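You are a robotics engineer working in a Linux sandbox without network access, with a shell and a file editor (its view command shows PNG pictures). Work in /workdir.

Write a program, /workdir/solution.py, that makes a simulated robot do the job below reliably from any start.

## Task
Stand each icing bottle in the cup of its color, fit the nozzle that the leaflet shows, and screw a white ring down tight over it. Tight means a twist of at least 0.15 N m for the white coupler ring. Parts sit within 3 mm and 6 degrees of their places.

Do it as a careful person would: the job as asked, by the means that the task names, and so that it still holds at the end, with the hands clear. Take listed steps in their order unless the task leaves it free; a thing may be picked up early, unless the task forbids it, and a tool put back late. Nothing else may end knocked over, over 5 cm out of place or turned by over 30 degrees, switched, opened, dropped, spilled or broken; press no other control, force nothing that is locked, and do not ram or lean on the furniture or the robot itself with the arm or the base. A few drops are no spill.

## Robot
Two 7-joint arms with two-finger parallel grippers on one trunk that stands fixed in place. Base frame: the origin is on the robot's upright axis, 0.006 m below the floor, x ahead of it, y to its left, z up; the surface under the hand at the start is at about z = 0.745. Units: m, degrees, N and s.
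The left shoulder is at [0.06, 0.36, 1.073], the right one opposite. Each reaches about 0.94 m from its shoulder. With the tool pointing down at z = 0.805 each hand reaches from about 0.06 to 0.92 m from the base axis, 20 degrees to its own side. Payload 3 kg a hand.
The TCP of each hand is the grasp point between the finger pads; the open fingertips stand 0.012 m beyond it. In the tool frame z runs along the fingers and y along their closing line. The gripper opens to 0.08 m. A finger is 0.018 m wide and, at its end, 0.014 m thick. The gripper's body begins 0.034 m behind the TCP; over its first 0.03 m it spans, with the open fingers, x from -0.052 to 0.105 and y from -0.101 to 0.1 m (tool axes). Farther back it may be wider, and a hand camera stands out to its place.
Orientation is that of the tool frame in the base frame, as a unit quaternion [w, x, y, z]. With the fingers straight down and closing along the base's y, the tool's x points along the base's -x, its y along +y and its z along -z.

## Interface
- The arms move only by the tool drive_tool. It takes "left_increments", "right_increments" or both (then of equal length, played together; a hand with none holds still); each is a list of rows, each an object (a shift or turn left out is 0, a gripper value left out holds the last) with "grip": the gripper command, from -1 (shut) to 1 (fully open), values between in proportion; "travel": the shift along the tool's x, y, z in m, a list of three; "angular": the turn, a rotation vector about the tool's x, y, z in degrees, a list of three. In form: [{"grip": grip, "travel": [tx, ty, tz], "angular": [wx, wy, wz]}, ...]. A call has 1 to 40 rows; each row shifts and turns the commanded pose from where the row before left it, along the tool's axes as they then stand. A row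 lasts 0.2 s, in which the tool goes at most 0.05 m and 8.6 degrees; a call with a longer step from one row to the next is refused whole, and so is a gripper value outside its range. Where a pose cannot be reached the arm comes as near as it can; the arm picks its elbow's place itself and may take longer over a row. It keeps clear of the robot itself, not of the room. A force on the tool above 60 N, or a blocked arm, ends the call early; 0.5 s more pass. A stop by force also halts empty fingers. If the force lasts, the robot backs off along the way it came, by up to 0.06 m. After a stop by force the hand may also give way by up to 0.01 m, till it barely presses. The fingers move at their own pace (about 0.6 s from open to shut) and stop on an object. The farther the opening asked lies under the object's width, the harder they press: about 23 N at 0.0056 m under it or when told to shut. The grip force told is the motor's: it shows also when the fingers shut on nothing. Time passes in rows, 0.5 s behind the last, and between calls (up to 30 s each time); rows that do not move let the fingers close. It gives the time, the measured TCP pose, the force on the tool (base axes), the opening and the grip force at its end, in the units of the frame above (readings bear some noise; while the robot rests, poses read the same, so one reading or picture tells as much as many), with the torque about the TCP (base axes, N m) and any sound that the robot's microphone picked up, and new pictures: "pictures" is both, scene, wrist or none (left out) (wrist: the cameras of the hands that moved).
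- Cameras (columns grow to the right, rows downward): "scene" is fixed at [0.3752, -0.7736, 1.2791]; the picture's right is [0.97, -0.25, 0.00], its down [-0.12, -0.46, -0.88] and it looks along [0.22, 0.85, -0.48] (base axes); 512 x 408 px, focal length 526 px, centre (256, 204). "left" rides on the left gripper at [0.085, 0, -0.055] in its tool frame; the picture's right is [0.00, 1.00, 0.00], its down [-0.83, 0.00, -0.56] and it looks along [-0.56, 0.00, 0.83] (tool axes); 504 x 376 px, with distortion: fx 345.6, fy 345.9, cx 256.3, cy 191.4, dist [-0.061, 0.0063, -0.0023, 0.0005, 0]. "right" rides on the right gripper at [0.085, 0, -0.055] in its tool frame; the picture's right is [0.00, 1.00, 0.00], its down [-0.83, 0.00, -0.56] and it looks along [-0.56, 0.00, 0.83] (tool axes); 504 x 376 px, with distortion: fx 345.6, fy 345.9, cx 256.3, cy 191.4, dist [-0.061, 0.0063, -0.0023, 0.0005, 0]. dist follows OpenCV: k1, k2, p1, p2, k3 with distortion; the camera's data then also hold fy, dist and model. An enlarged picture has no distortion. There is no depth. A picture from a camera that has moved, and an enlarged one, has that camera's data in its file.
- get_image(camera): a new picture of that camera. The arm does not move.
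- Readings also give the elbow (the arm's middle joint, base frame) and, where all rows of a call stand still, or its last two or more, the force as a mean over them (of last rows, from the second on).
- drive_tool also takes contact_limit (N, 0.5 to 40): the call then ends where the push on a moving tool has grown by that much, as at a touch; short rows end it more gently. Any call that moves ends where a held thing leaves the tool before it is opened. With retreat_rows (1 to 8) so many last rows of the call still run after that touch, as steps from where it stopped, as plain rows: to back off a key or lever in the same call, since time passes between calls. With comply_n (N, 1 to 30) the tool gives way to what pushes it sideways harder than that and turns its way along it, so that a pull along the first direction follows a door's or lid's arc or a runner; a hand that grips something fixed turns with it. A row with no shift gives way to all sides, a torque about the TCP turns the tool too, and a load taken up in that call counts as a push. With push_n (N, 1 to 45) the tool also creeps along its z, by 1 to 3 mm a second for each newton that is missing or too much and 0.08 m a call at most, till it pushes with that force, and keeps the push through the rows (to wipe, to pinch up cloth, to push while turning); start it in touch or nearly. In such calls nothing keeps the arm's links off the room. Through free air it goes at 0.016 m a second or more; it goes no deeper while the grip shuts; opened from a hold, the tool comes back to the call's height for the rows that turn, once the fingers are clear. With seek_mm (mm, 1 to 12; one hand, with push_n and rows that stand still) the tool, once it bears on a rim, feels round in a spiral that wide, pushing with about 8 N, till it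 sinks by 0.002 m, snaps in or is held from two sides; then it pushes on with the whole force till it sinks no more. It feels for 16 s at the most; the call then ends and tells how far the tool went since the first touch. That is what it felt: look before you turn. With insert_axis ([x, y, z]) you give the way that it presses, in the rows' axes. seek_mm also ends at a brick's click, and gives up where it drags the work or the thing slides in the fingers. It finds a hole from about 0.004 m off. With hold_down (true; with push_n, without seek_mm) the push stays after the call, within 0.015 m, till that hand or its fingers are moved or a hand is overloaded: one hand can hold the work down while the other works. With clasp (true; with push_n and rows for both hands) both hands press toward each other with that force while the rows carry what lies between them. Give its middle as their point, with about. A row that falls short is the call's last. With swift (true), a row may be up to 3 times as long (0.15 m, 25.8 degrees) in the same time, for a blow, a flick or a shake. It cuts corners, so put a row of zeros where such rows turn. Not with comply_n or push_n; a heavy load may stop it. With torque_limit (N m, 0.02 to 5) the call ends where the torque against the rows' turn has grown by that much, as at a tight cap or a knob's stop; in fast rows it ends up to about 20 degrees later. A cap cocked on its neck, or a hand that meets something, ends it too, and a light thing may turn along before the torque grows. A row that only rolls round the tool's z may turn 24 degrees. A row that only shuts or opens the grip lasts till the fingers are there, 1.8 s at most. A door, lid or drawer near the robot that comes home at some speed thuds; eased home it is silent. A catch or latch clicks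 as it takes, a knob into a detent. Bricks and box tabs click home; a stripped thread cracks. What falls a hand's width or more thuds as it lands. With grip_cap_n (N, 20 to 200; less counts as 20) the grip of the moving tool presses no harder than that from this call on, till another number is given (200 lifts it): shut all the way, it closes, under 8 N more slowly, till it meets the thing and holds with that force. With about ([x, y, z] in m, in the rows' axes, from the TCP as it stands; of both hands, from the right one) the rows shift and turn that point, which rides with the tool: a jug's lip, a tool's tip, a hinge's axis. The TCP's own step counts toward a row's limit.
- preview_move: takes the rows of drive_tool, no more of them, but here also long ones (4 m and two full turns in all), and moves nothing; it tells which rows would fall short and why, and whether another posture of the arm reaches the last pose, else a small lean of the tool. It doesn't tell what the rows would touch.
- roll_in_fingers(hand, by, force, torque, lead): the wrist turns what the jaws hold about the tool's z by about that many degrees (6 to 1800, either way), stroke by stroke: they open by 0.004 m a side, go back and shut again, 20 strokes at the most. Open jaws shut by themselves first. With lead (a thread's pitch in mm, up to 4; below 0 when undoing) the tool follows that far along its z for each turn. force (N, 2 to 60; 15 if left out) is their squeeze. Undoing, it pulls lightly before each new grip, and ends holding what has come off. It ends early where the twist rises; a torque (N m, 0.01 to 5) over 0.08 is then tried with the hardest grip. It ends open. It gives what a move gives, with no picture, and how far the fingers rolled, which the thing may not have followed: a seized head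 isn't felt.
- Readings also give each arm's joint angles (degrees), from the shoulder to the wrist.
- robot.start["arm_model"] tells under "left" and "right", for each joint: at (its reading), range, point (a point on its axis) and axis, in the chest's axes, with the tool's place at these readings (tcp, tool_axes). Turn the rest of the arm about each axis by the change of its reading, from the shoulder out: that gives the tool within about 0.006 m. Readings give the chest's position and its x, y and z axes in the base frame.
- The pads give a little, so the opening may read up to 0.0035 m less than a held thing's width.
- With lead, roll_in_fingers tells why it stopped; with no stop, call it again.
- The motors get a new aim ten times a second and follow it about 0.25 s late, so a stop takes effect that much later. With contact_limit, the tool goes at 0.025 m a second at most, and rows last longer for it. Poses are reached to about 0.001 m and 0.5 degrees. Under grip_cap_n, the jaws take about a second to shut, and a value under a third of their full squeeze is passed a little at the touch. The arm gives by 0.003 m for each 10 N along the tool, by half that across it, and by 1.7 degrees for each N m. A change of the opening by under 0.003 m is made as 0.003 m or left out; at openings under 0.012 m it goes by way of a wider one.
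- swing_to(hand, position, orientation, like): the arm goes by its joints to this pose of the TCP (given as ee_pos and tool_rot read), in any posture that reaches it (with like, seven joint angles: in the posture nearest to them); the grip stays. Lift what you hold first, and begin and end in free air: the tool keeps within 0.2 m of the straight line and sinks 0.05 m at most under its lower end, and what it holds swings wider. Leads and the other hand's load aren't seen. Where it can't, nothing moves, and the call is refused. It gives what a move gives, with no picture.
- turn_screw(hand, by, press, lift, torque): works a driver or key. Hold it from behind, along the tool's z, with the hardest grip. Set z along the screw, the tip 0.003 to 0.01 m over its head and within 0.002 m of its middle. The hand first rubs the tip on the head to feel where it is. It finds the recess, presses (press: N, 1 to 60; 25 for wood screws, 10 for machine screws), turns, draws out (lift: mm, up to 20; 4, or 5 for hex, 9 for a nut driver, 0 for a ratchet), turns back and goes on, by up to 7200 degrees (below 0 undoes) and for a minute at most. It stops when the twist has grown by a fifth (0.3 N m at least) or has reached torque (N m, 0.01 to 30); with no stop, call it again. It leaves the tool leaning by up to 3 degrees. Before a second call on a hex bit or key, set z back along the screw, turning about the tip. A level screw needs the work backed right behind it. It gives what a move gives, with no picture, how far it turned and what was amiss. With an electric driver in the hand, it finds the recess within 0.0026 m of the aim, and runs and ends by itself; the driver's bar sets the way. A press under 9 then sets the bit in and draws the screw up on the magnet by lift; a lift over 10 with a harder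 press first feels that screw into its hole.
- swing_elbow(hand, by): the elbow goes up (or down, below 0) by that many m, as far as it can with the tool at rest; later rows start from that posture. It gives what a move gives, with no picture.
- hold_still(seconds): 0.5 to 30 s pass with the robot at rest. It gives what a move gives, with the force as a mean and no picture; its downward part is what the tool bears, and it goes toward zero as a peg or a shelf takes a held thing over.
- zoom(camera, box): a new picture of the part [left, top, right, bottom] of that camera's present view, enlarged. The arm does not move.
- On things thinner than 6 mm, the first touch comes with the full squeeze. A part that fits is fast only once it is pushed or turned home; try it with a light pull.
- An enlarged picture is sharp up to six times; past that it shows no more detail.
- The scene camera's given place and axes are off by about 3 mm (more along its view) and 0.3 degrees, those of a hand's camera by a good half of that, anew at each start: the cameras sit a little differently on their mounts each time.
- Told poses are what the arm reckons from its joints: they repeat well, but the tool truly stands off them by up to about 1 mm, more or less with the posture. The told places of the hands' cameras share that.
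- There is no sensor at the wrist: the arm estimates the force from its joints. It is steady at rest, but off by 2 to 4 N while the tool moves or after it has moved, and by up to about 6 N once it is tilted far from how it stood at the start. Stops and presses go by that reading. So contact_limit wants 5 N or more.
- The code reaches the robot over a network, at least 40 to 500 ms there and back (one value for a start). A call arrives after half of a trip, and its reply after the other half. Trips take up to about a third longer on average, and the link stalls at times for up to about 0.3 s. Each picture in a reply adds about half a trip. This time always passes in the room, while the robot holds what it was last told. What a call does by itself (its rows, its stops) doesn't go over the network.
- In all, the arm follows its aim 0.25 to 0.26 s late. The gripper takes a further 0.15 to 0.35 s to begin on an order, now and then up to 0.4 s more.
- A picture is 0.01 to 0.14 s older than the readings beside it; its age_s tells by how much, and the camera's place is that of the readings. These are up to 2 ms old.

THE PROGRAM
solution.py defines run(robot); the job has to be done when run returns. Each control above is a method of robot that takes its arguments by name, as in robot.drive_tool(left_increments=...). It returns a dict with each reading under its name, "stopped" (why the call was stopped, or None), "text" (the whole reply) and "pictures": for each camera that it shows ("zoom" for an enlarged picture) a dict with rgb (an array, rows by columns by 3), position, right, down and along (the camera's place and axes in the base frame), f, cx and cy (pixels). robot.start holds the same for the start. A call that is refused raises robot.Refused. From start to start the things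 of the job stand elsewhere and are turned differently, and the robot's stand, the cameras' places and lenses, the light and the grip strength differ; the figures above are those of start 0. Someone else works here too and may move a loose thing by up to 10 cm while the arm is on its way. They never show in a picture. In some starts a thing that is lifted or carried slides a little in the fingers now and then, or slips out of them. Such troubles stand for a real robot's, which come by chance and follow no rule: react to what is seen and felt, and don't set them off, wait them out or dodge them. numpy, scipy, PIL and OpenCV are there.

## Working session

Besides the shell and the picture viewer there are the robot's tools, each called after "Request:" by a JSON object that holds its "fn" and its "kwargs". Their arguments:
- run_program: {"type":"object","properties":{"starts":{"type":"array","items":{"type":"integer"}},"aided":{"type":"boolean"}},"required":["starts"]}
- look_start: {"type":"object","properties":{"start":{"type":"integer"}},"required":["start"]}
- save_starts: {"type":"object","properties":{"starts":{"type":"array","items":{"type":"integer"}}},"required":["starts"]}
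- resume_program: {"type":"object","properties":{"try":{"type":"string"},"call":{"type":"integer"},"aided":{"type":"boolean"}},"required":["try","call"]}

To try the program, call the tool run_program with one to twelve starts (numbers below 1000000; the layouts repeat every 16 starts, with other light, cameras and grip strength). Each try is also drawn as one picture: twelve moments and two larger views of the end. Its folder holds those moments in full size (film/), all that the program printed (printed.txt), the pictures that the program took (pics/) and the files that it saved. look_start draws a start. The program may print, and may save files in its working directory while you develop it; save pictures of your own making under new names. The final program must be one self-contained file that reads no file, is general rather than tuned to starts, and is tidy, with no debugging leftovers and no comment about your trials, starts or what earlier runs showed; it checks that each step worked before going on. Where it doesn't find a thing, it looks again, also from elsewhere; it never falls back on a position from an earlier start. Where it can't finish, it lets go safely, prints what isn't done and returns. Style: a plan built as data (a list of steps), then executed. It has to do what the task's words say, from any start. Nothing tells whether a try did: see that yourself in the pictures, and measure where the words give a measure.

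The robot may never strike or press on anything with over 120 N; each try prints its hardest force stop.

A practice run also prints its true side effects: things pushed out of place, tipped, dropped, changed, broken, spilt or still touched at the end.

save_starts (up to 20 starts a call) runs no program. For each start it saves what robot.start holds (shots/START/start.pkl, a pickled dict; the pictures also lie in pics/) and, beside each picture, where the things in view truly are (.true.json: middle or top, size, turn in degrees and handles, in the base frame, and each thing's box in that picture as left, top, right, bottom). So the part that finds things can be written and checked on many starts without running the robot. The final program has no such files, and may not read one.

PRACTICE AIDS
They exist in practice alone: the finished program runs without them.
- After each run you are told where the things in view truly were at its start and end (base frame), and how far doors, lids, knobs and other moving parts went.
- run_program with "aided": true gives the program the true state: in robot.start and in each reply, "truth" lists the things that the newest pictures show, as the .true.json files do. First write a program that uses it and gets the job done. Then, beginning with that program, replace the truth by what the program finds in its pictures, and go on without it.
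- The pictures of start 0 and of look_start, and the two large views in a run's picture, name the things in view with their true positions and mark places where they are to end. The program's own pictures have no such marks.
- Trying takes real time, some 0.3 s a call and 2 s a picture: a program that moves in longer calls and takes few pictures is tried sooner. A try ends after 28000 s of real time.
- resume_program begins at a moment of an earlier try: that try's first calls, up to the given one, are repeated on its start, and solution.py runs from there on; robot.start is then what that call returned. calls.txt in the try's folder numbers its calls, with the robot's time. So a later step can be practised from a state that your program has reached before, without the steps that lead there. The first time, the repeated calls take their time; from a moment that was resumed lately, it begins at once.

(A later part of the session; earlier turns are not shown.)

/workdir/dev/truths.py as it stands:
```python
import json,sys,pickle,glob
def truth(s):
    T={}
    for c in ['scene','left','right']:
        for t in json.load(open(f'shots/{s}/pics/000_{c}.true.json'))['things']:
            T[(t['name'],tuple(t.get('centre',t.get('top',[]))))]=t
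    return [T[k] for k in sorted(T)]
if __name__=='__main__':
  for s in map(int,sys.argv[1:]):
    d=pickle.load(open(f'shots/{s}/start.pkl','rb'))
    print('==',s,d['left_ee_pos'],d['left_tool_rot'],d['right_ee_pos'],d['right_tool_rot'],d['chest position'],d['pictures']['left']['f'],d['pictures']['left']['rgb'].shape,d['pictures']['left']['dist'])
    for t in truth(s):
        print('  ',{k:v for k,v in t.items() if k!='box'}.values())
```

```bash
cd /workdir && python3 dev/truths.py 16 17 33 18 24 40 26 42 28 44 | sed 's/dict_values//; s/icing //; s/coupler //' | cut -c1-150
```

```text
== 16 [0.5689, 0.2946, 1.0289] [0.0, 0.0, 1.0, 0.0] [0.6107, -0.1709, 1.059] [0.001, 0.0, 1.0, 0.0] [0.0001, 0.0001, 1.073] 345.6 (376, 504, 3) [-0.06
   (['blue ribbon nozzle', [0.562, 0.07, 0.765], [0.029, 0.029, 0.04], 121.0, 0, [0.745, 0.785]])
   (['gold star nozzle', [0.519, -0.066, 0.765], [0.029, 0.029, 0.04], 117.0, 0, [0.745, 0.785]])
   (['green bottle', [0.539, 0.212, 0.786], [0.048, 0.048, 0.082], -22.0, 0, [0.745, 0.827]])
   (['leaflet', [0.906, 0.178, 0.88], [0.426, 0.196, 0.269], -79.0, 0, [0.745, 1.015]])
   (['nozzle peg board', [0.772, -0.212, 0.754], [0.19, 0.057, 0.017], -84.0, 0, [0.745, 0.763]])
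   (['pink bottle', [0.73, 0.175, 0.786], [0.048, 0.048, 0.082], -68.0, 0, [0.745, 0.827]])
   (['silver round nozzle', [0.619, -0.281, 0.765], [0.029, 0.029, 0.04], -99.0, 0, [0.745, 0.785]])
   (['white ring', [0.66, -0.172, 0.753], [0.04, 0.04, 0.015], -121.0, 0, [0.746, 0.761]])
   (['white ring', [0.705, -0.313, 0.753], [0.04, 0.04, 0.015], -53.0, 0, [0.746, 0.761]])
   (['white ring', [0.749, 0.105, 0.753], [0.04, 0.04, 0.015], 13.0, 0, [0.746, 0.761]])
   (['yellow bottle', [0.641, 0.296, 0.786], [0.048, 0.048, 0.082], -24.0, 0, [0.745, 0.827]])
== 17 [0.6809, 0.1413, 1.0293] [0.0, 0.001, 1.0, 0.001] [0.5049, -0.3214, 1.0031] [0.0, 0.0, 1.0, 0.0] [0.0001, 0.0001, 1.0729] 345.6 (376, 504, 3) [-
   (['blue ribbon nozzle', [0.834, -0.191, 0.758], [0.031, 0.031, 0.042], 34.0, 0, [0.737, 0.779]])
   (['gold star nozzle', [0.698, -0.332, 0.758], [0.031, 0.031, 0.042], 34.0, 0, [0.737, 0.779]])
   (['green bottle', [0.549, -0.119, 0.78], [0.05, 0.05, 0.087], -145.0, 0, [0.737, 0.823]])
   (['leaflet', [0.894, 0.133, 0.87], [0.421, 0.193, 0.266], -76.0, 0, [0.737, 1.003]])
   (['nozzle peg board', [0.773, -0.248, 0.746], [0.201, 0.06, 0.018], -81.0, 0, [0.737, 0.755]])
   (['pink bottle', [0.619, 0.355, 0.78], [0.05, 0.05, 0.087], -11.0, 0, [0.737, 0.823]])
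   (['silver round nozzle', [0.691, -0.187, 0.746], [0.031, 0.031, 0.042], -111.0, 105, [0.72, 0.773]])
   (['white ring', [0.546, -0.197, 0.745], [0.042, 0.042, 0.016], 4.0, 0, [0.737, 0.753]])
   (['white ring', [0.632, -0.373, 0.745], [0.042, 0.042, 0.016], -76.0, 0, [0.737, 0.753]])
   (['white ring', [0.649, -0.197, 0.745], [0.042, 0.042, 0.016], -114.0, 0, [0.737, 0.753]])
   (['yellow bottle', [0.758, -0.088, 0.78], [0.05, 0.05, 0.087], 155.0, 0, [0.737, 0.823]])
== 33 [0.5644, 0.2182, 1.0797] [0.0, 0.0, 1.0, 0.0] [0.5684, -0.2576, 1.0505] [0.0, 0.0, 1.0, 0.0] [0.0, 0.0, 1.0731] 345.6 (376, 504, 3) [-0.061   0.
   (['blue ribbon nozzle', [0.834, -0.191, 0.758], [0.031, 0.031, 0.042], 34.0, 0, [0.737, 0.779]])
   (['gold star nozzle', [0.698, -0.332, 0.758], [0.031, 0.031, 0.042], 34.0, 0, [0.737, 0.779]])
   (['green bottle', [0.549, -0.119, 0.78], [0.05, 0.05, 0.087], -145.0, 0, [0.737, 0.823]])
   (['leaflet', [0.894, 0.133, 0.87], [0.421, 0.193, 0.266], -76.0, 0, [0.737, 1.003]])
   (['nozzle peg board', [0.773, -0.248, 0.746], [0.201, 0.06, 0.018], -81.0, 0, [0.737, 0.755]])
   (['pink bottle', [0.619, 0.355, 0.78], [0.05, 0.05, 0.087], -11.0, 0, [0.737, 0.823]])
   (['silver round nozzle', [0.701, -0.187, 0.746], [0.031, 0.031, 0.042], -106.0, 105, [0.72, 0.773]])
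   (['white ring', [0.546, -0.197, 0.745], [0.042, 0.042, 0.016], 4.0, 0, [0.737, 0.753]])
   (['white ring', [0.632, -0.373, 0.745], [0.042, 0.042, 0.016], -76.0, 0, [0.737, 0.753]])
   (['white ring', [0.652, -0.197, 0.745], [0.042, 0.042, 0.016], -113.0, 0, [0.737, 0.753]])
   (['yellow bottle', [0.758, -0.088, 0.78], [0.05, 0.05, 0.087], 155.0, 0, [0.737, 0.823]])
== 18 [0.5195, 0.2416, 1.0368] [0.0, 0.0, 1.0, 0.0] [0.5628, -0.2036, 1.0715] [0.0, 0.0, 1.0, 0.0] [-0.0, 0.0002, 1.0732] 345.6 (376, 504, 3) [-0.061 
   (['blue ribbon nozzle', [0.671, -0.115, 0.76], [0.03, 0.03, 0.041], -45.0, 0, [0.739, 0.78]])
   (['gold star nozzle', [0.474, -0.485, 0.76], [0.03, 0.03, 0.041], -142.0, 0, [0.739, 0.78]])
   (['green bottle', [0.689, 0.349, 0.781], [0.049, 0.049, 0.084], -2.0, 0, [0.739, 0.823]])
   (['leaflet', [0.865, -0.001, 0.875], [0.43, 0.197, 0.272], -104.0, 0, [0.739, 1.011]])
   (['nozzle peg board', [0.642, -0.326, 0.748], [0.194, 0.058, 0.017], -92.0, 180, [0.739, 0.757]])
   (['pink bottle', [0.555, 0.224, 0.781], [0.049, 0.049, 0.084], -40.0, 0, [0.739, 0.823]])
   (['silver round nozzle', [0.739, -0.339, 0.76], [0.03, 0.03, 0.041], 132.0, 0, [0.739, 0.78]])
   (['white ring', [0.339, -0.313, 0.747], [0.041, 0.041, 0.016], 93.0, 0, [0.739, 0.755]])
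   (['white ring', [0.451, -0.244, 0.747], [0.041, 0.041, 0.016], 78.0, 0, [0.739, 0.755]])
   (['white ring', [0.487, -0.421, 0.747], [0.041, 0.041, 0.016], -22.0, 0, [0.739, 0.755]])
   (['yellow bottle', [0.678, 0.143, 0.781], [0.049, 0.049, 0.084], -5.0, 0, [0.739, 0.823]])
== 24 [0.549, 0.2236, 1.0435] [0.0, -0.001, 1.0, 0.0] [0.5108, -0.1569, 1.0918] [0.0, 0.001, 1.0, 0.0] [0.0, 0.0001, 1.073] 345.6 (376, 504, 3) [-0.06
   (['blue ribbon nozzle', [0.586, -0.016, 0.771], [0.029, 0.029, 0.04], -79.0, 0, [0.75, 0.791]])
   (['gold star nozzle', [0.811, -0.106, 0.767], [0.029, 0.029, 0.04], -170.0, 0, [0.747, 0.787]])
   (['green bottle', [0.642, 0.191, 0.788], [0.048, 0.048, 0.083], -5.0, 0, [0.746, 0.829]])
   (['leaflet', [0.865, 0.148, 0.87], [0.391, 0.179, 0.247], -104.0, 0, [0.747, 0.993]])
   (['nozzle peg board', [0.649, -0.211, 0.755], [0.192, 0.058, 0.017], -88.0, 0, [0.746, 0.764]])
   (['pink bottle', [0.563, 0.409, 0.788], [0.048, 0.048, 0.083], 150.0, 0, [0.746, 0.829]])
   (['silver round nozzle', [0.496, -0.174, 0.767], [0.029, 0.029, 0.04], -119.0, 0, [0.747, 0.787]])
   (['white ring', [0.525, -0.251, 0.754], [0.04, 0.04, 0.015], 11.0, 0, [0.747, 0.762]])
   (['white ring', [0.556, -0.366, 0.754], [0.04, 0.04, 0.015], 108.0, 0, [0.747, 0.762]])
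   (['white ring', [0.56, -0.152, 0.754], [0.04, 0.04, 0.015], -86.0, 0, [0.747, 0.762]])
   (['yellow bottle', [0.425, 0.002, 0.788], [0.048, 0.048, 0.083], -105.0, 0, [0.746, 0.829]])
== 40 [0.5424, 0.2598, 1.0373] [0.0, -0.001, 1.0, 0.0] [0.6211, -0.2948, 1.0945] [0.0, 0.0, 1.0, 0.0] [0.0, 0.0, 1.073] 345.6 (376, 504, 3) [-0.061   
   (['blue ribbon nozzle', [0.586, -0.015, 0.771], [0.029, 0.029, 0.04], -79.0, 0, [0.75, 0.791]])
   (['gold star nozzle', [0.811, -0.106, 0.767], [0.029, 0.029, 0.04], -170.0, 0, [0.747, 0.787]])
   (['green bottle', [0.642, 0.192, 0.788], [0.048, 0.048, 0.083], -5.0, 0, [0.746, 0.829]])
   (['leaflet', [0.865, 0.148, 0.87], [0.391, 0.179, 0.247], -104.0, 0, [0.747, 0.993]])
   (['nozzle peg board', [0.649, -0.211, 0.755], [0.192, 0.058, 0.017], -88.0, 0, [0.746, 0.764]])
   (['pink bottle', [0.563, 0.409, 0.788], [0.048, 0.048, 0.083], 150.0, 0, [0.746, 0.829]])
   (['silver round nozzle', [0.496, -0.174, 0.767], [0.029, 0.029, 0.04], -119.0, 0, [0.747, 0.787]])
   (['white ring', [0.525, -0.251, 0.754], [0.04, 0.04, 0.015], 11.0, 0, [0.747, 0.762]])
   (['white ring', [0.556, -0.366, 0.754], [0.04, 0.04, 0.015], 108.0, 0, [0.747, 0.762]])
   (['white ring', [0.56, -0.152, 0.754], [0.04, 0.04, 0.015], -86.0, 0, [0.747, 0.762]])
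   (['yellow bottle', [0.425, 0.002, 0.788], [0.048, 0.048, 0.083], -105.0, 0, [0.746, 0.829]])
== 26 [0.5926, 0.2292, 1.0888] [0.0, 0.001, 1.0, 0.0] [0.5088, -0.1828, 0.9914] [0.0, 0.0, 1.0, 0.0] [0.0, -0.0002, 1.073] 345.6 (376, 504, 3) [-0.061
   (['blue ribbon nozzle', [0.746, -0.449, 0.76], [0.031, 0.031, 0.042], 109.0, 0, [0.739, 0.781]])
   (['gold star nozzle', [0.677, -0.189, 0.763], [0.031, 0.031, 0.042], 27.0, 16, [0.738, 0.789]])
   (['green bottle', [0.779, -0.078, 0.782], [0.05, 0.05, 0.087], 86.0, 0, [0.739, 0.825]])
   (['nozzle peg board', [0.779, -0.26, 0.748], [0.201, 0.06, 0.018], -81.0, 0, [0.739, 0.757]])
   (['pink bottle', [0.715, 0.115, 0.782], [0.05, 0.05, 0.087], -22.0, 0, [0.739, 0.825]])
   (['silver round nozzle', [0.655, -0.107, 0.764], [0.031, 0.031, 0.042], -115.0, 0, [0.743, 0.785]])
   (['white ring', [0.551, -0.311, 0.747], [0.042, 0.042, 0.016], -53.0, 0, [0.739, 0.755]])
   (['white ring', [0.554, -0.177, 0.747], [0.042, 0.042, 0.016], -114.0, 0, [0.739, 0.755]])
   (['white ring', [0.78, 0.002, 0.747], [0.042, 0.042, 0.016], -1.0, 0, [0.739, 0.755]])
   (['yellow bottle', [0.527, 0.336, 0.782], [0.05, 0.05, 0.087], -174.0, 0, [0.739, 0.825]])
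== 42 [0.6234, 0.2218, 1.0726] [0.0, 0.0, 1.0, 0.0] [0.6416, -0.2462, 1.0208] [-0.001, 0.001, 1.0, 0.0] [-0.0, 0.0001, 1.0731] 345.6 (376, 504, 3) [-0
   (['blue ribbon nozzle', [0.746, -0.449, 0.76], [0.031, 0.031, 0.042], 109.0, 0, [0.739, 0.781]])
   (['gold star nozzle', [0.681, -0.187, 0.763], [0.031, 0.031, 0.042], 25.0, 16, [0.739, 0.788]])
   (['green bottle', [0.779, -0.078, 0.782], [0.05, 0.05, 0.087], 86.0, 0, [0.739, 0.825]])
   (['leaflet', [0.972, -0.086, 0.882], [0.452, 0.207, 0.286], -73.0, 0, [0.739, 1.024]])
   (['nozzle peg board', [0.779, -0.26, 0.748], [0.201, 0.06, 0.018], -81.0, 0, [0.739, 0.757]])
   (['pink bottle', [0.715, 0.115, 0.782], [0.05, 0.05, 0.087], -22.0, 0, [0.739, 0.825]])
   (['silver round nozzle', [0.655, -0.107, 0.764], [0.031, 0.031, 0.042], -115.0, 0, [0.743, 0.785]])
   (['white ring', [0.551, -0.311, 0.747], [0.042, 0.042, 0.016], -53.0, 0, [0.739, 0.755]])
   (['white ring', [0.554, -0.177, 0.747], [0.042, 0.042, 0.016], -114.0, 0, [0.739, 0.755]])
   (['white ring', [0.78, 0.002, 0.747], [0.042, 0.042, 0.016], -1.0, 0, [0.739, 0.755]])
   (['yellow bottle', [0.527, 0.336, 0.782], [0.05, 0.05, 0.087], -174.0, 0, [0.739, 0.825]])
== 28 [0.5355, 0.1231, 1.048] [0.001, -0.001, 1.0, 0.0] [0.4459, -0.2592, 1.0771] [0.0, 0.0, 1.0, 0.0] [-0.0, -0.0001, 1.073] 345.6 (376, 504, 3) [-0.
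   (['blue ribbon nozzle', [0.547, -0.336, 0.744], [0.031, 0.031, 0.042], 69.0, 100, [0.718, 0.769]])
   (['gold star nozzle', [0.469, -0.258, 0.754], [0.031, 0.031, 0.042], 90.0, 0, [0.733, 0.775]])
   (['green bottle', [0.639, 0.133, 0.776], [0.051, 0.051, 0.087], -40.0, 0, [0.732, 0.819]])
   (['nozzle peg board', [0.606, -0.369, 0.742], [0.202, 0.061, 0.018], -107.0, 0, [0.732, 0.751]])
   (['pink bottle', [0.466, 0.201, 0.776], [0.051, 0.051, 0.087], -61.0, 0, [0.732, 0.819]])
   (['silver round nozzle', [0.405, -0.139, 0.754], [0.031, 0.031, 0.042], -160.0, 0, [0.733, 0.775]])
   (['white ring', [0.447, -0.045, 0.741], [0.042, 0.042, 0.016], 52.0, 0, [0.732, 0.749]])
   (['white ring', [0.524, -0.578, 0.741], [0.042, 0.042, 0.016], -123.0, 0, [0.732, 0.749]])
   (['white ring', [0.787, -0.46, 0.741], [0.042, 0.042, 0.016], 48.0, 0, [0.732, 0.749]])
   (['yellow bottle', [0.675, -0.112, 0.776], [0.051, 0.051, 0.087], -93.0, 0, [0.732, 0.819]])
== 44 [0.5645, 0.1504, 1.0715] [0.0, 0.0, 1.0, 0.0] [0.4698, -0.2309, 1.0385] [0.001, -0.001, 1.0, 0.0] [-0.0, -0.0001, 1.0731] 345.6 (376, 504, 3) [-
   (['blue ribbon nozzle', [0.554, -0.345, 0.744], [0.031, 0.031, 0.042], 77.0, 100, [0.721, 0.766]])
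   (['gold star nozzle', [0.469, -0.258, 0.754], [0.031, 0.031, 0.042], 90.0, 0, [0.733, 0.775]])
   (['green bottle', [0.639, 0.133, 0.776], [0.051, 0.051, 0.087], -40.0, 0, [0.732, 0.819]])
   (['nozzle peg board', [0.606, -0.369, 0.742], [0.202, 0.061, 0.018], -107.0, 0, [0.732, 0.751]])
   (['pink bottle', [0.466, 0.201, 0.776], [0.051, 0.051, 0.087], -61.0, 0, [0.732, 0.819]])
   (['silver round nozzle', [0.405, -0.139, 0.754], [0.031, 0.031, 0.042], -160.0, 0, [0.733, 0.775]])
   (['white ring', [0.447, -0.045, 0.741], [0.042, 0.042, 0.016], 52.0, 0, [0.732, 0.749]])
   (['white ring', [0.524, -0.578, 0.741], [0.042, 0.042, 0.016], -123.0, 0, [0.732, 0.749]])
   (['white ring', [0.787, -0.46, 0.741], [0.042, 0.042, 0.016], 48.0, 0, [0.732, 0.749]])
   (['yellow bottle', [0.675, -0.112, 0.776], [0.051, 0.051, 0.087], -93.0, 0, [0.732, 0.819]])
```

```bash
cd /workdir && cat > dev/xlib.py <<'E'
import numpy as np, pickle, os, json
from scipy.spatial.transform import Rotation as Rot
np.set_printoptions(precision=4,suppress=True,linewidth=160)
def q2R(q): return Rot.from_quat([q[1],q[2],q[3],q[0]]).as_matrix()
def R2q(R):
    q=Rot.from_matrix(R).as_quat(); return [q[3],q[0],q[1],q[2]]
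DOWN=np.diag([-1.,1,-1])
def Rz(a): return Rot.from_euler('z',a,degrees=True).as_matrix()
def Ry(a): return Rot.from_euler('y',a,degrees=True).as_matrix()
def Rx(a): return Rot.from_euler('x',a,degrees=True).as_matrix()
class X:
    def __init__(s,robot):
        s.r=robot; s.last=robot.start; s.n=0; s.log=[]
    def pose(s,h): return np.array(s.last[h+'_ee_pos']),q2R(s.last[h+'_tool_rot'])
    def rows(s,h,p,R=None,step=0.04,ang=8,frm=None):
        p0,R0=frm or s.pose(h)
        if R is None: R=R0
        p=np.array(p,float)
        rv=Rot.from_matrix(R0.T@R).as_rotvec(degrees=True)
        n=max(1,int(np.ceil(np.linalg.norm(p-p0)/step)),int(np.ceil(np.linalg.norm(rv)/ang)))
        out=[];Rc=R0
        for i in range(n):
            out.append({'travel':(Rc.T@(p-p0)/n).tolist(),'angular':(rv/n).tolist()})
            Rc=Rc@Rot.from_rotvec(rv/n,degrees=True).as_matrix()
        return out
    def call(s,name,**k):
        s.last=getattr(s.r,name)(**k); return s.last
    def drive(s,h,rows,**k):
        for i in range(0,len(rows),40):
            s.call('drive_tool',**{h+'_increments':rows[i:i+40]},**k)
            if s.last['stopped']: print('  stopped:',s.last['stopped']); break
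        return s.last
    def move(s,h,p,R=None,step=0.04,ang=8,**k):
        return s.drive(h,s.rows(h,p,R,step,ang),**k)
    def grip(s,h,w,**k):
        return s.drive(h,[{'grip':float(np.clip(w/0.04-1,-1,1))}],**k)
    def show(s,h,tag=''):
        l=s.last; print(tag,'t',l['clock'],'p',l[h+'_ee_pos'],'q',l[h+'_tool_rot'],'F',l[h+'_contact_force'],'T',l[h+'_ft_torque'],'w',l[h+'_gripper_width'],'gf',l[h+'_grip_force'])
    def extra(s):
        print('   >>',' | '.join(x for x in s.last['text'].split('\n') if not x.startswith(('left_','right_','chest','clock'))))
    def pic(s,cam,tag='',box=None):
        r=s.r.zoom(camera=cam,box=[int(b) for b in box]) if box is not None else s.r.get_image(camera=cam)
        p=r['pictures']['zoom' if box is not None else cam]
        s.log.append((tag,cam,box,p,r.get('truth'))); s.truth=r.get('truth'); s.lastpic=r
        return p
    def save(s,name='log.pkl'): pickle.dump(s.log,open(name,'wb'))
def proj(p,X):
    d=np.array(X)-p['position']; z=d@p['along']; x=d@p['right']/z; y=d@p['down']/z
    if 'dist' in p:
        k1,k2,p1,p2,k3=p['dist']; r2=x*x+y*y; g=1+k1*r2+k2*r2*r2
        x,y=x*g+2*p1*x*y+p2*(r2+2*x*x),y*g+p1*(r2+2*y*y)+2*p2*x*y
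    return np.array([p['f']*x+p['cx'],p.get('fy',p['f'])*y+p['cy']]).T
CAMP=np.array([0.085,0,-0.055]); CAMA=np.array([-0.5639,0,0.8259])
def campose(target,dist,elev,yaw=0):
    # camera looks at target from 'elev' degrees above the horizontal
    R=Rz(yaw)@Ry(elev-55.7)@DOWN
    c=np.array(target)-dist*(R@CAMA)
    return c-R@CAMP,R
E
cat > dev/e1.py <<'E'
def run(robot):
    x=X(robot)
    print(os.getcwd(),os.listdir('.'))
    print(robot.start.keys()); print(robot.start.get('truth'))
    x.move('right',[0.45,-0.45,1.05],DOWN); x.show('right')
    h='left'
    p,R=campose([0.89,0.175,0.88],0.38,35,11); print(p)
    x.move(h,p,R); x.show(h); x.extra()
    x.pic(h,'leaf'); print(x.lastpic.keys()); print(x.lastpic['text'])
    z=x.pic(h,'leafz',[100,60,400,300]); print({k:(v if k!='rgb' else v.shape) for k,v in z.items()})
    p,R=campose([0.538,0.212,0.80],0.17,30,0); print(p)
    x.move(h,p+[0,0,0.05],R);x.move(h,p,R); x.show(h)
    x.pic(h,'bottle'); z=x.pic(h,'bz',[176,100,336,320]);print({k:(v if k!='rgb' else v.shape) for k,v in z.items()})
    x.move(h,p+[0,0,0.1],R)
    p,R=campose([0.65,0.03,0.76],0.25,85,0); print(p)
    x.move(h,p,R); x.show(h)
    x.pic(h,'caddy'); z=x.pic(h,'cz',[196,131,316,251]);print({k:(v if k!='rgb' else v.shape) for k,v in z.items()})
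    x.move(h,[0.45,0.4,1.05],DOWN)
    h='right'
    p,R=campose([0.66,-0.172,0.753],0.17,55,0); print(p)
    x.move(h,p,R); x.show(h)
    z=x.pic(h,'rz',[196,131,316,251])
    p,R=campose([0.519,-0.066,0.765],0.17,35,0); print(p)
    x.move(h,p+[0,0,0.05],R);x.move(h,p,R); x.show(h)
    z=x.pic(h,'nz',[196,131,316,251])
    x.save()
E
cat dev/xlib.py dev/e1.py > solution.py
```

```text
(no output)
```

Request:
{"fn": "run_program", "kwargs": {"starts": [0], "aided": true}}

```text
start 0: the program ran to its end; ended at 25 s after 18 calls; force stops 0; side effects: none; picture: runs/003_start0/film.png
truly, at the start (base frame, m): pink icing bottle middle [0.73, 0.175, 0.786], turned -68.0 degrees; gold star nozzle middle [0.519, -0.066, 0.765], turned 117.0 degrees; yellow icing bottle middle [0.641, 0.297, 0.786], turned -24.0 degrees; silver round nozzle middle [0.619, -0.281, 0.765], turned -99.0 degrees; green icing bottle middle [0.538, 0.212, 0.786], turned -22.0 degrees; blue ribbon nozzle middle [0.562, 0.07, 0.765], turned 121.0 degrees; white coupler ring middle [0.749, 0.105, 0.753], turned 13.0 degrees; white coupler ring middle [0.66, -0.172, 0.753], turned -121.0 degrees; white coupler ring middle [0.705, -0.313, 0.753], turned -53.0 degrees; nozzle peg board middle [0.772, -0.211, 0.754], turned -84.0 degrees
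truly, at the end (base frame, m): pink icing bottle middle [0.73, 0.175, 0.786], turned -68.0 degrees; gold star nozzle middle [0.519, -0.066, 0.765], turned 117.0 degrees; yellow icing bottle middle [0.641, 0.297, 0.786], turned -24.0 degrees; silver round nozzle middle [0.619, -0.281, 0.765], turned -99.0 degrees; green icing bottle middle [0.538, 0.212, 0.786], turned -22.0 degrees; blue ribbon nozzle middle [0.562, 0.07, 0.765], turned 121.0 degrees; white coupler ring middle [0.749, 0.105, 0.753], turned 13.0 degrees; white coupler ring middle [0.66, -0.172, 0.753], turned -121.0 degrees; white coupler ring middle [0.705, -0.313, 0.753], turned -53.0 degrees; nozzle peg board middle [0.772, -0.211, 0.754], turned -84.0 degrees
: [0.745, 0.827]}, {'name': 'blue ribbon nozzle', 'centre': [0.562, 0.07, 0.765], 'size': [0.029, 0.029, 0.04], 'yaw': 121.0, 'tilt': 0, 'foot_top_z': [0.745, 0.785]}, {'name': 'white coupler ring', 'centre': [0.749, 0.105, 0.753], 'size': [0.04, 0.04, 0.015], 'yaw': 13.0, 'tilt': 0, 'foot_top_z': [0.746, 0.761]}, {'name': 'white coupler ring', 'centre': [0.66, -0.172, 0.753], 'size': [0.04, 0.04, 0.015], 'yaw': -121.0, 'tilt': 0, 'foot_top_z': [0.746, 0.761]}, {'name': 'white coupler ring', 'centre': [0.705, -0.313, 0.753], 'size': [0.04, 0.04, 0.015], 'yaw': -53.0, 'tilt': 0, 'foot_top_z': [0.746, 0.761]}, {'name': 'nozzle peg board', 'centre': [0.772, -0.211, 0.754], 'size': [0.19, 0.057, 0.017], 'yaw': -84.0, 'tilt': 0, 'foot_top_z': [0.745, 0.763]}]
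 t 2.2 p [0.449, -0.4499, 1.0502] q [0.002, 0.0, 1.0, 0.002] F [1.3, 0.1, 0.1] T [0.02, 0.19, 0.02] w 0.0802 gf 0.1
[0.6815 0.1345 1.0764]
 t 4.4 p [0.6815, 0.1339, 1.0764] q [0.177, -0.095, 0.979, 0.017] F [-1.0, 0.9, 0.4] T [-0.24, -0.16, -0.1] w 0.0802 gf 0.0
   >> left joints allow a turn about the tool's z of: [260.0, -70.0]
dict_keys(['stopped', 'text', 'taken', 'truth', 'pictures'])
taken
{'position': array([0.5837, 0.1161, 1.0982]), 'right': array([-0.1898,  0.9818, -0.0046]), 'down': array([0.5634, 0.1127, 0.8185]), 'along': array([ 0.804 ,  0.1528, -0.5746]), 'f': 531.5, 'cx': 262.2, 'cy': 205.5, 'age_s': 0.047, 'rgb': (376, 504, 3)}
[0.4912 0.212  0.8722]
 t 8.6 p [0.492, 0.212, 0.8719] q [0.222, 0.001, 0.975, 0.0] F [0.1, -0.8, 0.8] T [0.02, 0.0, 0.05] w 0.0802 gf 0.1
{'position': array([0.3908, 0.2126, 0.8853]), 'right': array([0.0023, 1.    , 0.0016]), 'down': array([ 0.5007, -0.0025,  0.8656]), 'along': array([ 0.8656, -0.0012, -0.5007]), 'f': 585.3, 'cx': 252.5, 'cy': 155.4, 'age_s': 0.05, 'rgb': (376, 504, 3)}
[0.6753 0.03   0.9195]
 t 13.1 p [0.6749, 0.0306, 0.9196] q [-0.253, 0.0, 0.967, 0.001] F [0.3, 2.2, 1.1] T [-0.32, -0.12, 0.21] w 0.0802 gf 0.1
{'position': array([0.6281, 0.0316, 1.0098]), 'right': array([-0.001 ,  1.    ,  0.0017]), 'down': array([0.9961, 0.0008, 0.0879]), 'along': array([ 0.0879,  0.0018, -0.9961]), 'f': 1081.4, 'cx': 253.0, 'cy': 189.1, 'age_s': 0.043, 'rgb': (376, 504, 3)}
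[ 0.6481 -0.172   0.8383]
 t 20.8 p [0.6477, -0.1726, 0.8373] q [0.004, 0.002, 1.0, 0.0] F [-1.1, -0.3, -0.4] T [0.0, 0.01, 0.0] w 0.0802 gf 0.0
[ 0.4787 -0.066   0.841 ]
 t 24.2 p [0.4793, -0.0661, 0.8412] q [0.178, 0.0, 0.984, 0.002] F [-1.4, -2.6, 0.1] T [0.21, 0.06, 0.17] w 0.0802 gf 0.0
```

```bash
cd /workdir && ls -R runs/003_start0 | head -60; head -c 600 runs/003_start0/printed.txt; cat runs/003_start0/calls.txt | cut -c1-200 | head -20
cat > dev/mont.py <<'E'
import sys,cv2,numpy as np,glob
def mont(ims,out,cols=3,labels=None):
    h=max(i.shape[0] for i in ims); w=max(i.shape[1] for i in ims)
    rows=(len(ims)+cols-1)//cols
    M=np.zeros((rows*h,cols*w,3),np.uint8)
    for k,i in enumerate(ims):
        if i.ndim==2: i=np.dstack([i]*3)
        M[k//cols*h:k//cols*h+i.shape[0],k%cols*w:k%cols*w+i.shape[1]]=i
        if labels: cv2.putText(M,str(labels[k]),(k%cols*w+3,k//cols*h+16),0,0.5,(0,0,255),1,cv2.LINE_AA)
    cv2.imwrite(out,M)
if __name__=='__main__':
    fs=sys.argv[3:]
    mont([cv2.imread(f) for f in fs],sys.argv[1],int(sys.argv[2]),[f.split('/')[-1] for f in fs])
E
python3 dev/mont.py dev/v.png 3 $(ls runs/003_start0/pics/*.png | grep -v 000_)
```

```text
runs/003_start0:
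calls.txt
film
film.png
log.pkl
pics
printed.txt
solution.py

runs/003_start0/film:
00_0s.png
01_0s.png
02_7s.png
03_7s.png
04_7s.png
05_13s.png
06_13s.png
07_21s.png
08_21s.png
09_21s.png
10_25s.png
11_25s.png

runs/003_start0/pics:
000_left.json
000_left.png
000_right.json
000_right.png
000_scene.json
000_scene.png
003_left.json
003_left.png
004_zoom.json
004_zoom.png
008_left.json
008_left.png
009_zoom.json
009_zoom.png
013_left.json
013_left.png
014_zoom.json
014_zoom.png
018_zoom.json
018_zoom.png
021_zoom.json
021_zoom.png
/workdir/runs/003_start0 ['.link', 'solution.py', 'printed.txt', 'pics']
dict_keys(['stopped', 'text', 'clock', 'left_ee_pos', 'left_tool_rot', 'left_contact_force', 'left_ft_torque', 'left_gripper_width', 'left_grip_force', 'left_joint angles', 'left_elbow', 'right_ee_pos', 'right_tool_rot', 'right_contact_force', 'right_ft_torque', 'right_gripper_width', 'right_grip_force', 'right_joint angles', 'right_elbow', 'chest position', 'chest axes', 'truth', 'pictures', 'arm_model'])
[{'name': 'pink icing bottle', 'centre': [0.73, 0.175, 0.786], 'size': [0.048, 0.048, 0.082], 'yaw': -68.0, 'tilt': 01 2.2 s drive_tool
2 4.4 s drive_tool
3 4.6 s get_image
4 4.9 s zoom
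5 7.5 s drive_tool
6 8.6 s drive_tool
7 8.8 s get_image
8 9.1 s zoom
9 10.6 s drive_tool
10 13.1 s drive_tool
11 13.3 s get_image
12 13.6 s zoom
13 17.8 s drive_tool
14 20.8 s drive_tool
15 21.0 s zoom
16 23.1 s drive_tool
17 24.2 s drive_tool
18 24.4 s zoom
```

View /workdir/dev/v.png

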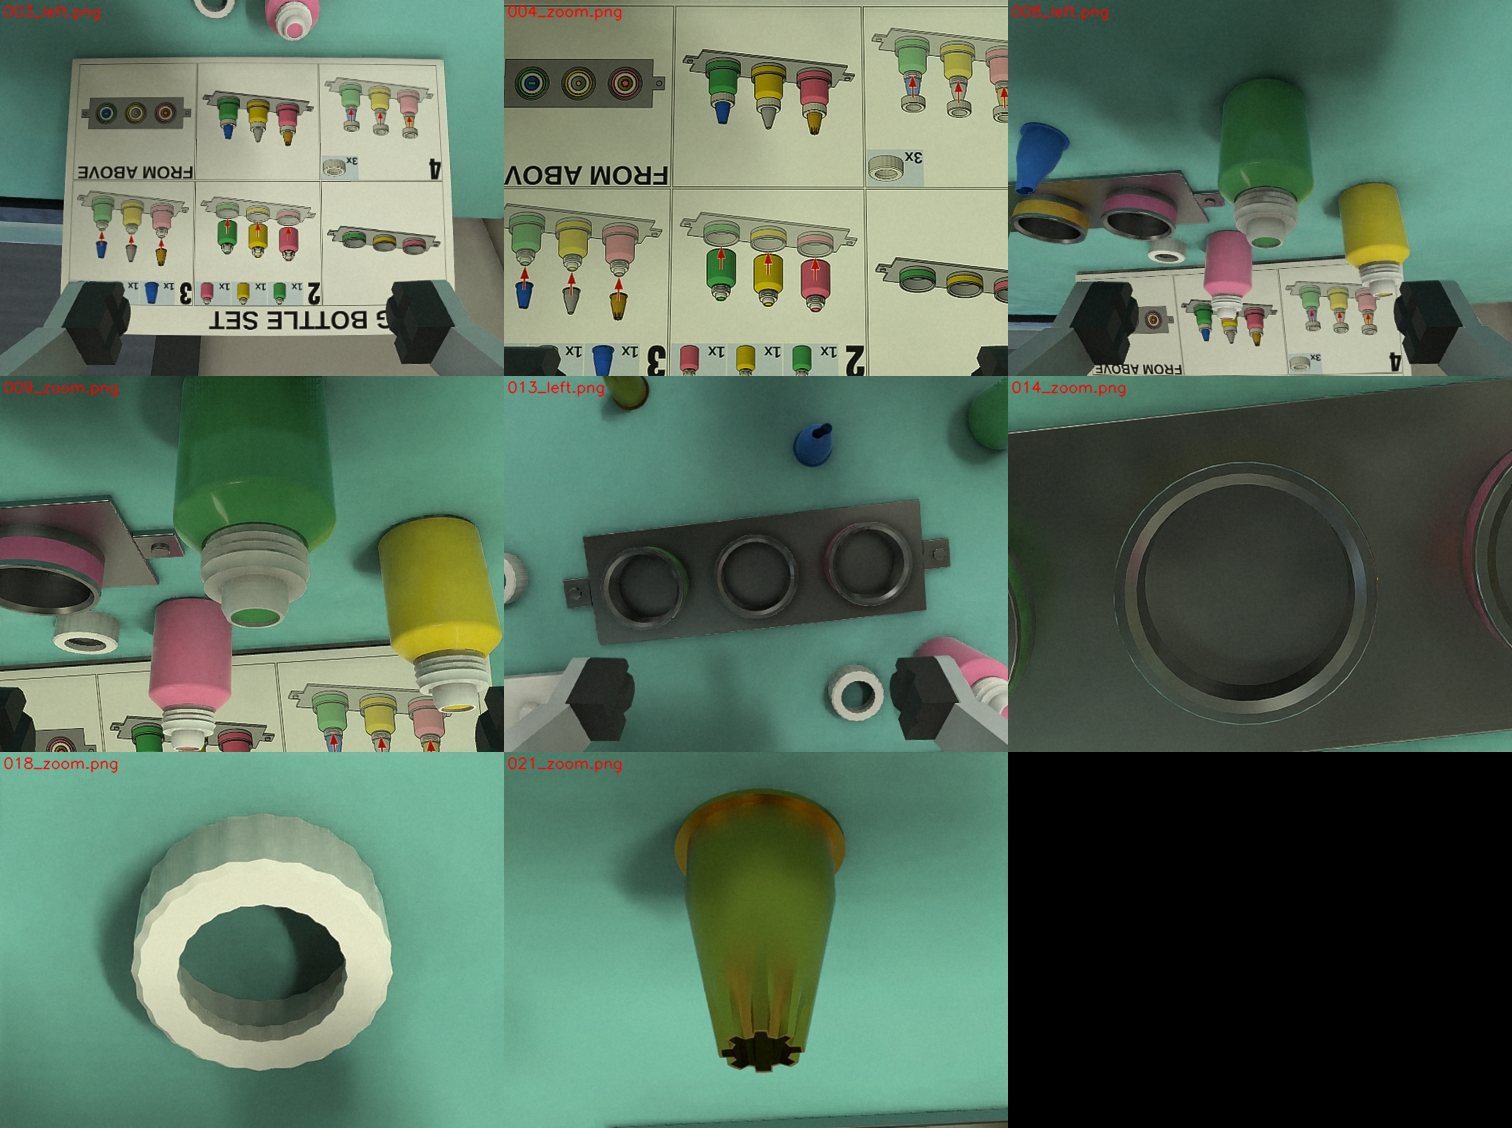

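```bash
cd /workdir && cat > dev/e2.py <<'E'
def run(robot):
    x=X(robot)
    x.move('right',[0.45,-0.45,1.05],DOWN); x.show('right')
    h='left'
    def shot(tag,t,d,el,yaw,half):
        p,R=campose(t,d,el,yaw)
        x.move(h,p+[0,0,0.08],R);x.move(h,p,R); x.show(h,tag)
        q=x.pic(h,tag+'_full'); u=proj(q,t)
        x.pic(h,tag,[u[0]-half*1.33,u[1]-half,u[0]+half*1.33,u[1]+half])
        x.move(h,p+[0,0,0.08],R)
    shot('b_side',[0.538,0.212,0.786],0.22,15,-20,80)
    shot('b_neck',[0.538,0.212,0.812],0.19,5,-20,45)
    shot('b_top',[0.538,0.212,0.82],0.2,90,0,50)
    shot('cup_side',[0.648,0.034,0.755],0.25,25,-30,50)
    shot('blue_side',[0.562,0.07,0.765],0.25,15,-10,40)
    shot('blue_top',[0.562,0.07,0.765],0.22,90,-10,40)
    x.move(h,[0.45,0.4,1.05],DOWN)
    h='right'
    shot('gold_side',[0.519,-0.066,0.765],0.25,15,30,40)
    shot('silver_side',[0.619,-0.281,0.765],0.25,15,0,40)
    shot('silver_top',[0.619,-0.281,0.765],0.22,90,0,40)
    shot('ring_side',[0.66,-0.172,0.753],0.25,20,0,40)
    shot('ring_top',[0.66,-0.172,0.753],0.22,90,0,40)
    x.save()
E
cat dev/xlib.py dev/e2.py > solution.py
```

```text
(no output)
```

Request:
{"fn": "run_program", "kwargs": {"starts": [0], "aided": true}}

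```text
start 0: the program ran to its end; ended at 76 s after 57 calls; force stops 0; side effects: none; picture: runs/004_start0/film.png
truly, at the start (base frame, m): pink icing bottle middle [0.73, 0.175, 0.786], turned -68.0 degrees; gold star nozzle middle [0.519, -0.066, 0.765], turned 117.0 degrees; yellow icing bottle middle [0.641, 0.297, 0.786], turned -24.0 degrees; silver round nozzle middle [0.619, -0.281, 0.765], turned -99.0 degrees; green icing bottle middle [0.538, 0.212, 0.786], turned -22.0 degrees; blue ribbon nozzle middle [0.562, 0.07, 0.765], turned 121.0 degrees; white coupler ring middle [0.749, 0.105, 0.753], turned 13.0 degrees; white coupler ring middle [0.66, -0.172, 0.753], turned -121.0 degrees; white coupler ring middle [0.705, -0.313, 0.753], turned -53.0 degrees; nozzle peg board middle [0.772, -0.211, 0.754], turned -84.0 degrees
truly, at the end (base frame, m): pink icing bottle middle [0.73, 0.175, 0.786], turned -68.0 degrees; gold star nozzle middle [0.519, -0.066, 0.765], turned 117.0 degrees; yellow icing bottle middle [0.641, 0.297, 0.786], turned -24.0 degrees; silver round nozzle middle [0.619, -0.281, 0.765], turned -99.0 degrees; green icing bottle middle [0.538, 0.212, 0.786], turned -22.0 degrees; blue ribbon nozzle middle [0.562, 0.07, 0.765], turned 121.0 degrees; white coupler ring middle [0.749, 0.105, 0.753], turned 13.0 degrees; white coupler ring middle [0.66, -0.172, 0.753], turned -121.0 degrees; white coupler ring middle [0.705, -0.313, 0.753], turned -53.0 degrees; nozzle peg board middle [0.772, -0.211, 0.754], turned -84.0 degrees; leaflet middle [0.906, 0.178, 0.88], turned -79.0 degrees
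 t 2.2 p [0.4494, -0.4502, 1.0502] q [0.002, 0.0, 1.0, 0.002] F [1.2, 0.2, 0.1] T [0.01, 0.18, 0.04] w 0.0802 gf 0.1
b_side t 6.8 p [0.4334, 0.2502, 0.8575] q [0.345, 0.161, 0.923, -0.062] F [0.0, -0.5, -0.3] T [0.06, -0.2, -0.03] w 0.0802 gf 0.1
b_neck t 11.2 p [0.4501, 0.2439, 0.8596] q [0.422, 0.161, 0.889, -0.073] F [0.5, -0.2, -0.6] T [0.0, -0.17, -0.05] w 0.0802 gf 0.1
b_top t 17.6 p [0.5775, 0.2115, 0.9258] q [-0.297, 0.002, 0.955, 0.0] F [0.7, 0.5, 1.0] T [-0.26, -0.07, 0.24] w 0.0802 gf 0.1
cup_side t 23.8 p [0.5395, 0.0962, 0.8567] q [0.257, 0.25, 0.931, -0.066] F [-1.7, -1.1, 1.8] T [0.11, -0.31, 0.24] w 0.0802 gf 0.1
  stopped: stopped in row 2 (left hand): the arm was blocked; the commanded pose is now the measured one
  stopped: stopped in row 2 (left hand): the arm was blocked (forearm on something outside); the commanded pose is now the measured one
blue_side t 30.9 p [0.5172, 0.0931, 0.9229] q [0.272, 0.226, 0.933, -0.063] F [-1.7, -0.4, 0.7] T [0.09, -0.23, 0.04] w 0.0802 gf 0.0
  stopped: stopped in row 2 (left hand): the arm was blocked; the commanded pose is now the measured one
blue_top t 37.2 p [0.6009, 0.0635, 0.8908] q [-0.294, 0.081, 0.952, 0.029] F [-1.1, -0.1, -1.2] T [-0.07, -0.11, 0.28] w 0.0802 gf 0.0
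  stopped: stopped in row 7 (left hand): the arm was blocked (forearm on something outside); the commanded pose is now the measured one
gold_side t 46.6 p [0.3968, -0.1352, 0.9246] q [0.332, -0.243, 0.907, 0.09] F [0.2, -2.7, 0.4] T [0.02, 0.06, 0.07] w 0.0802 gf 0.1
silver_side t 51.7 p [0.4373, -0.2081, 0.9235] q [0.344, -0.124, 0.93, 0.047] F [-1.8, -3.4, -0.3] T [0.12, 0.11, 0.15] w 0.0802 gf 0.0
silver_top t 59.9 p [0.6589, -0.2813, 0.8927] q [-0.295, 0.001, 0.956, 0.0] F [-0.1, -0.8, 1.2] T [-0.07, 0.13, 0.07] w 0.0802 gf 0.1
ring_side t 66.0 p [0.5256, -0.1718, 0.843] q [0.306, -0.001, 0.952, 0.0] F [-2.3, -2.8, 0.1] T [0.13, -0.06, 0.14] w 0.0802 gf 0.2
ring_top t 74.0 p [0.6988, -0.1722, 0.8802] q [-0.296, 0.0, 0.955, 0.001] F [0.6, -0.5, 1.3] T [-0.05, 0.1, 0.01] w 0.0802 gf 0.0
```

View /workdir/runs/004_start0/film.png

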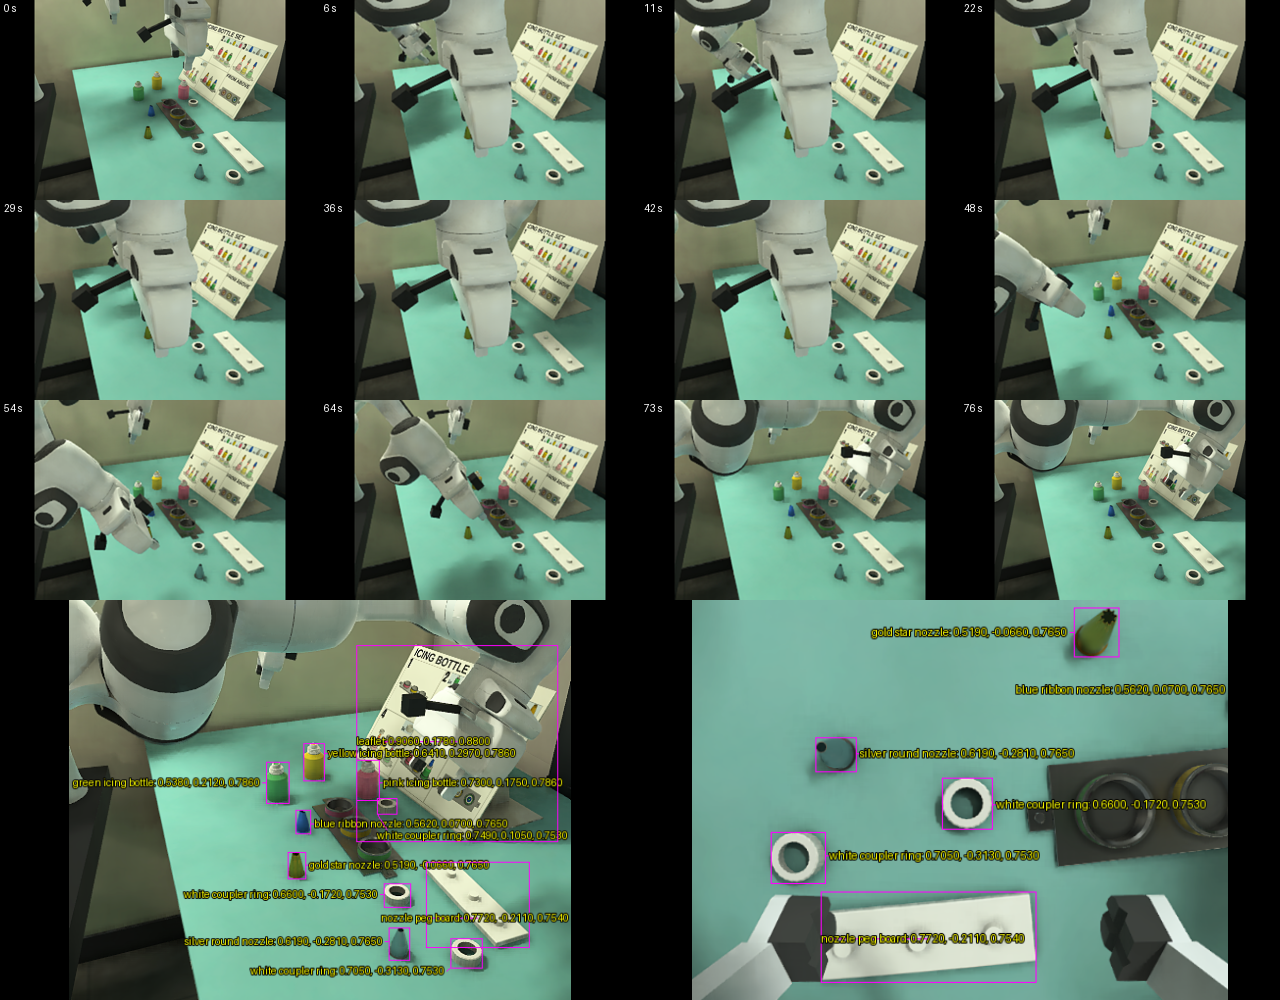

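```bash
cd /workdir && python3 dev/mont.py dev/v.png 4 $(ls runs/004_start0/pics/*zoom.png)
```

```text
(no output)
```

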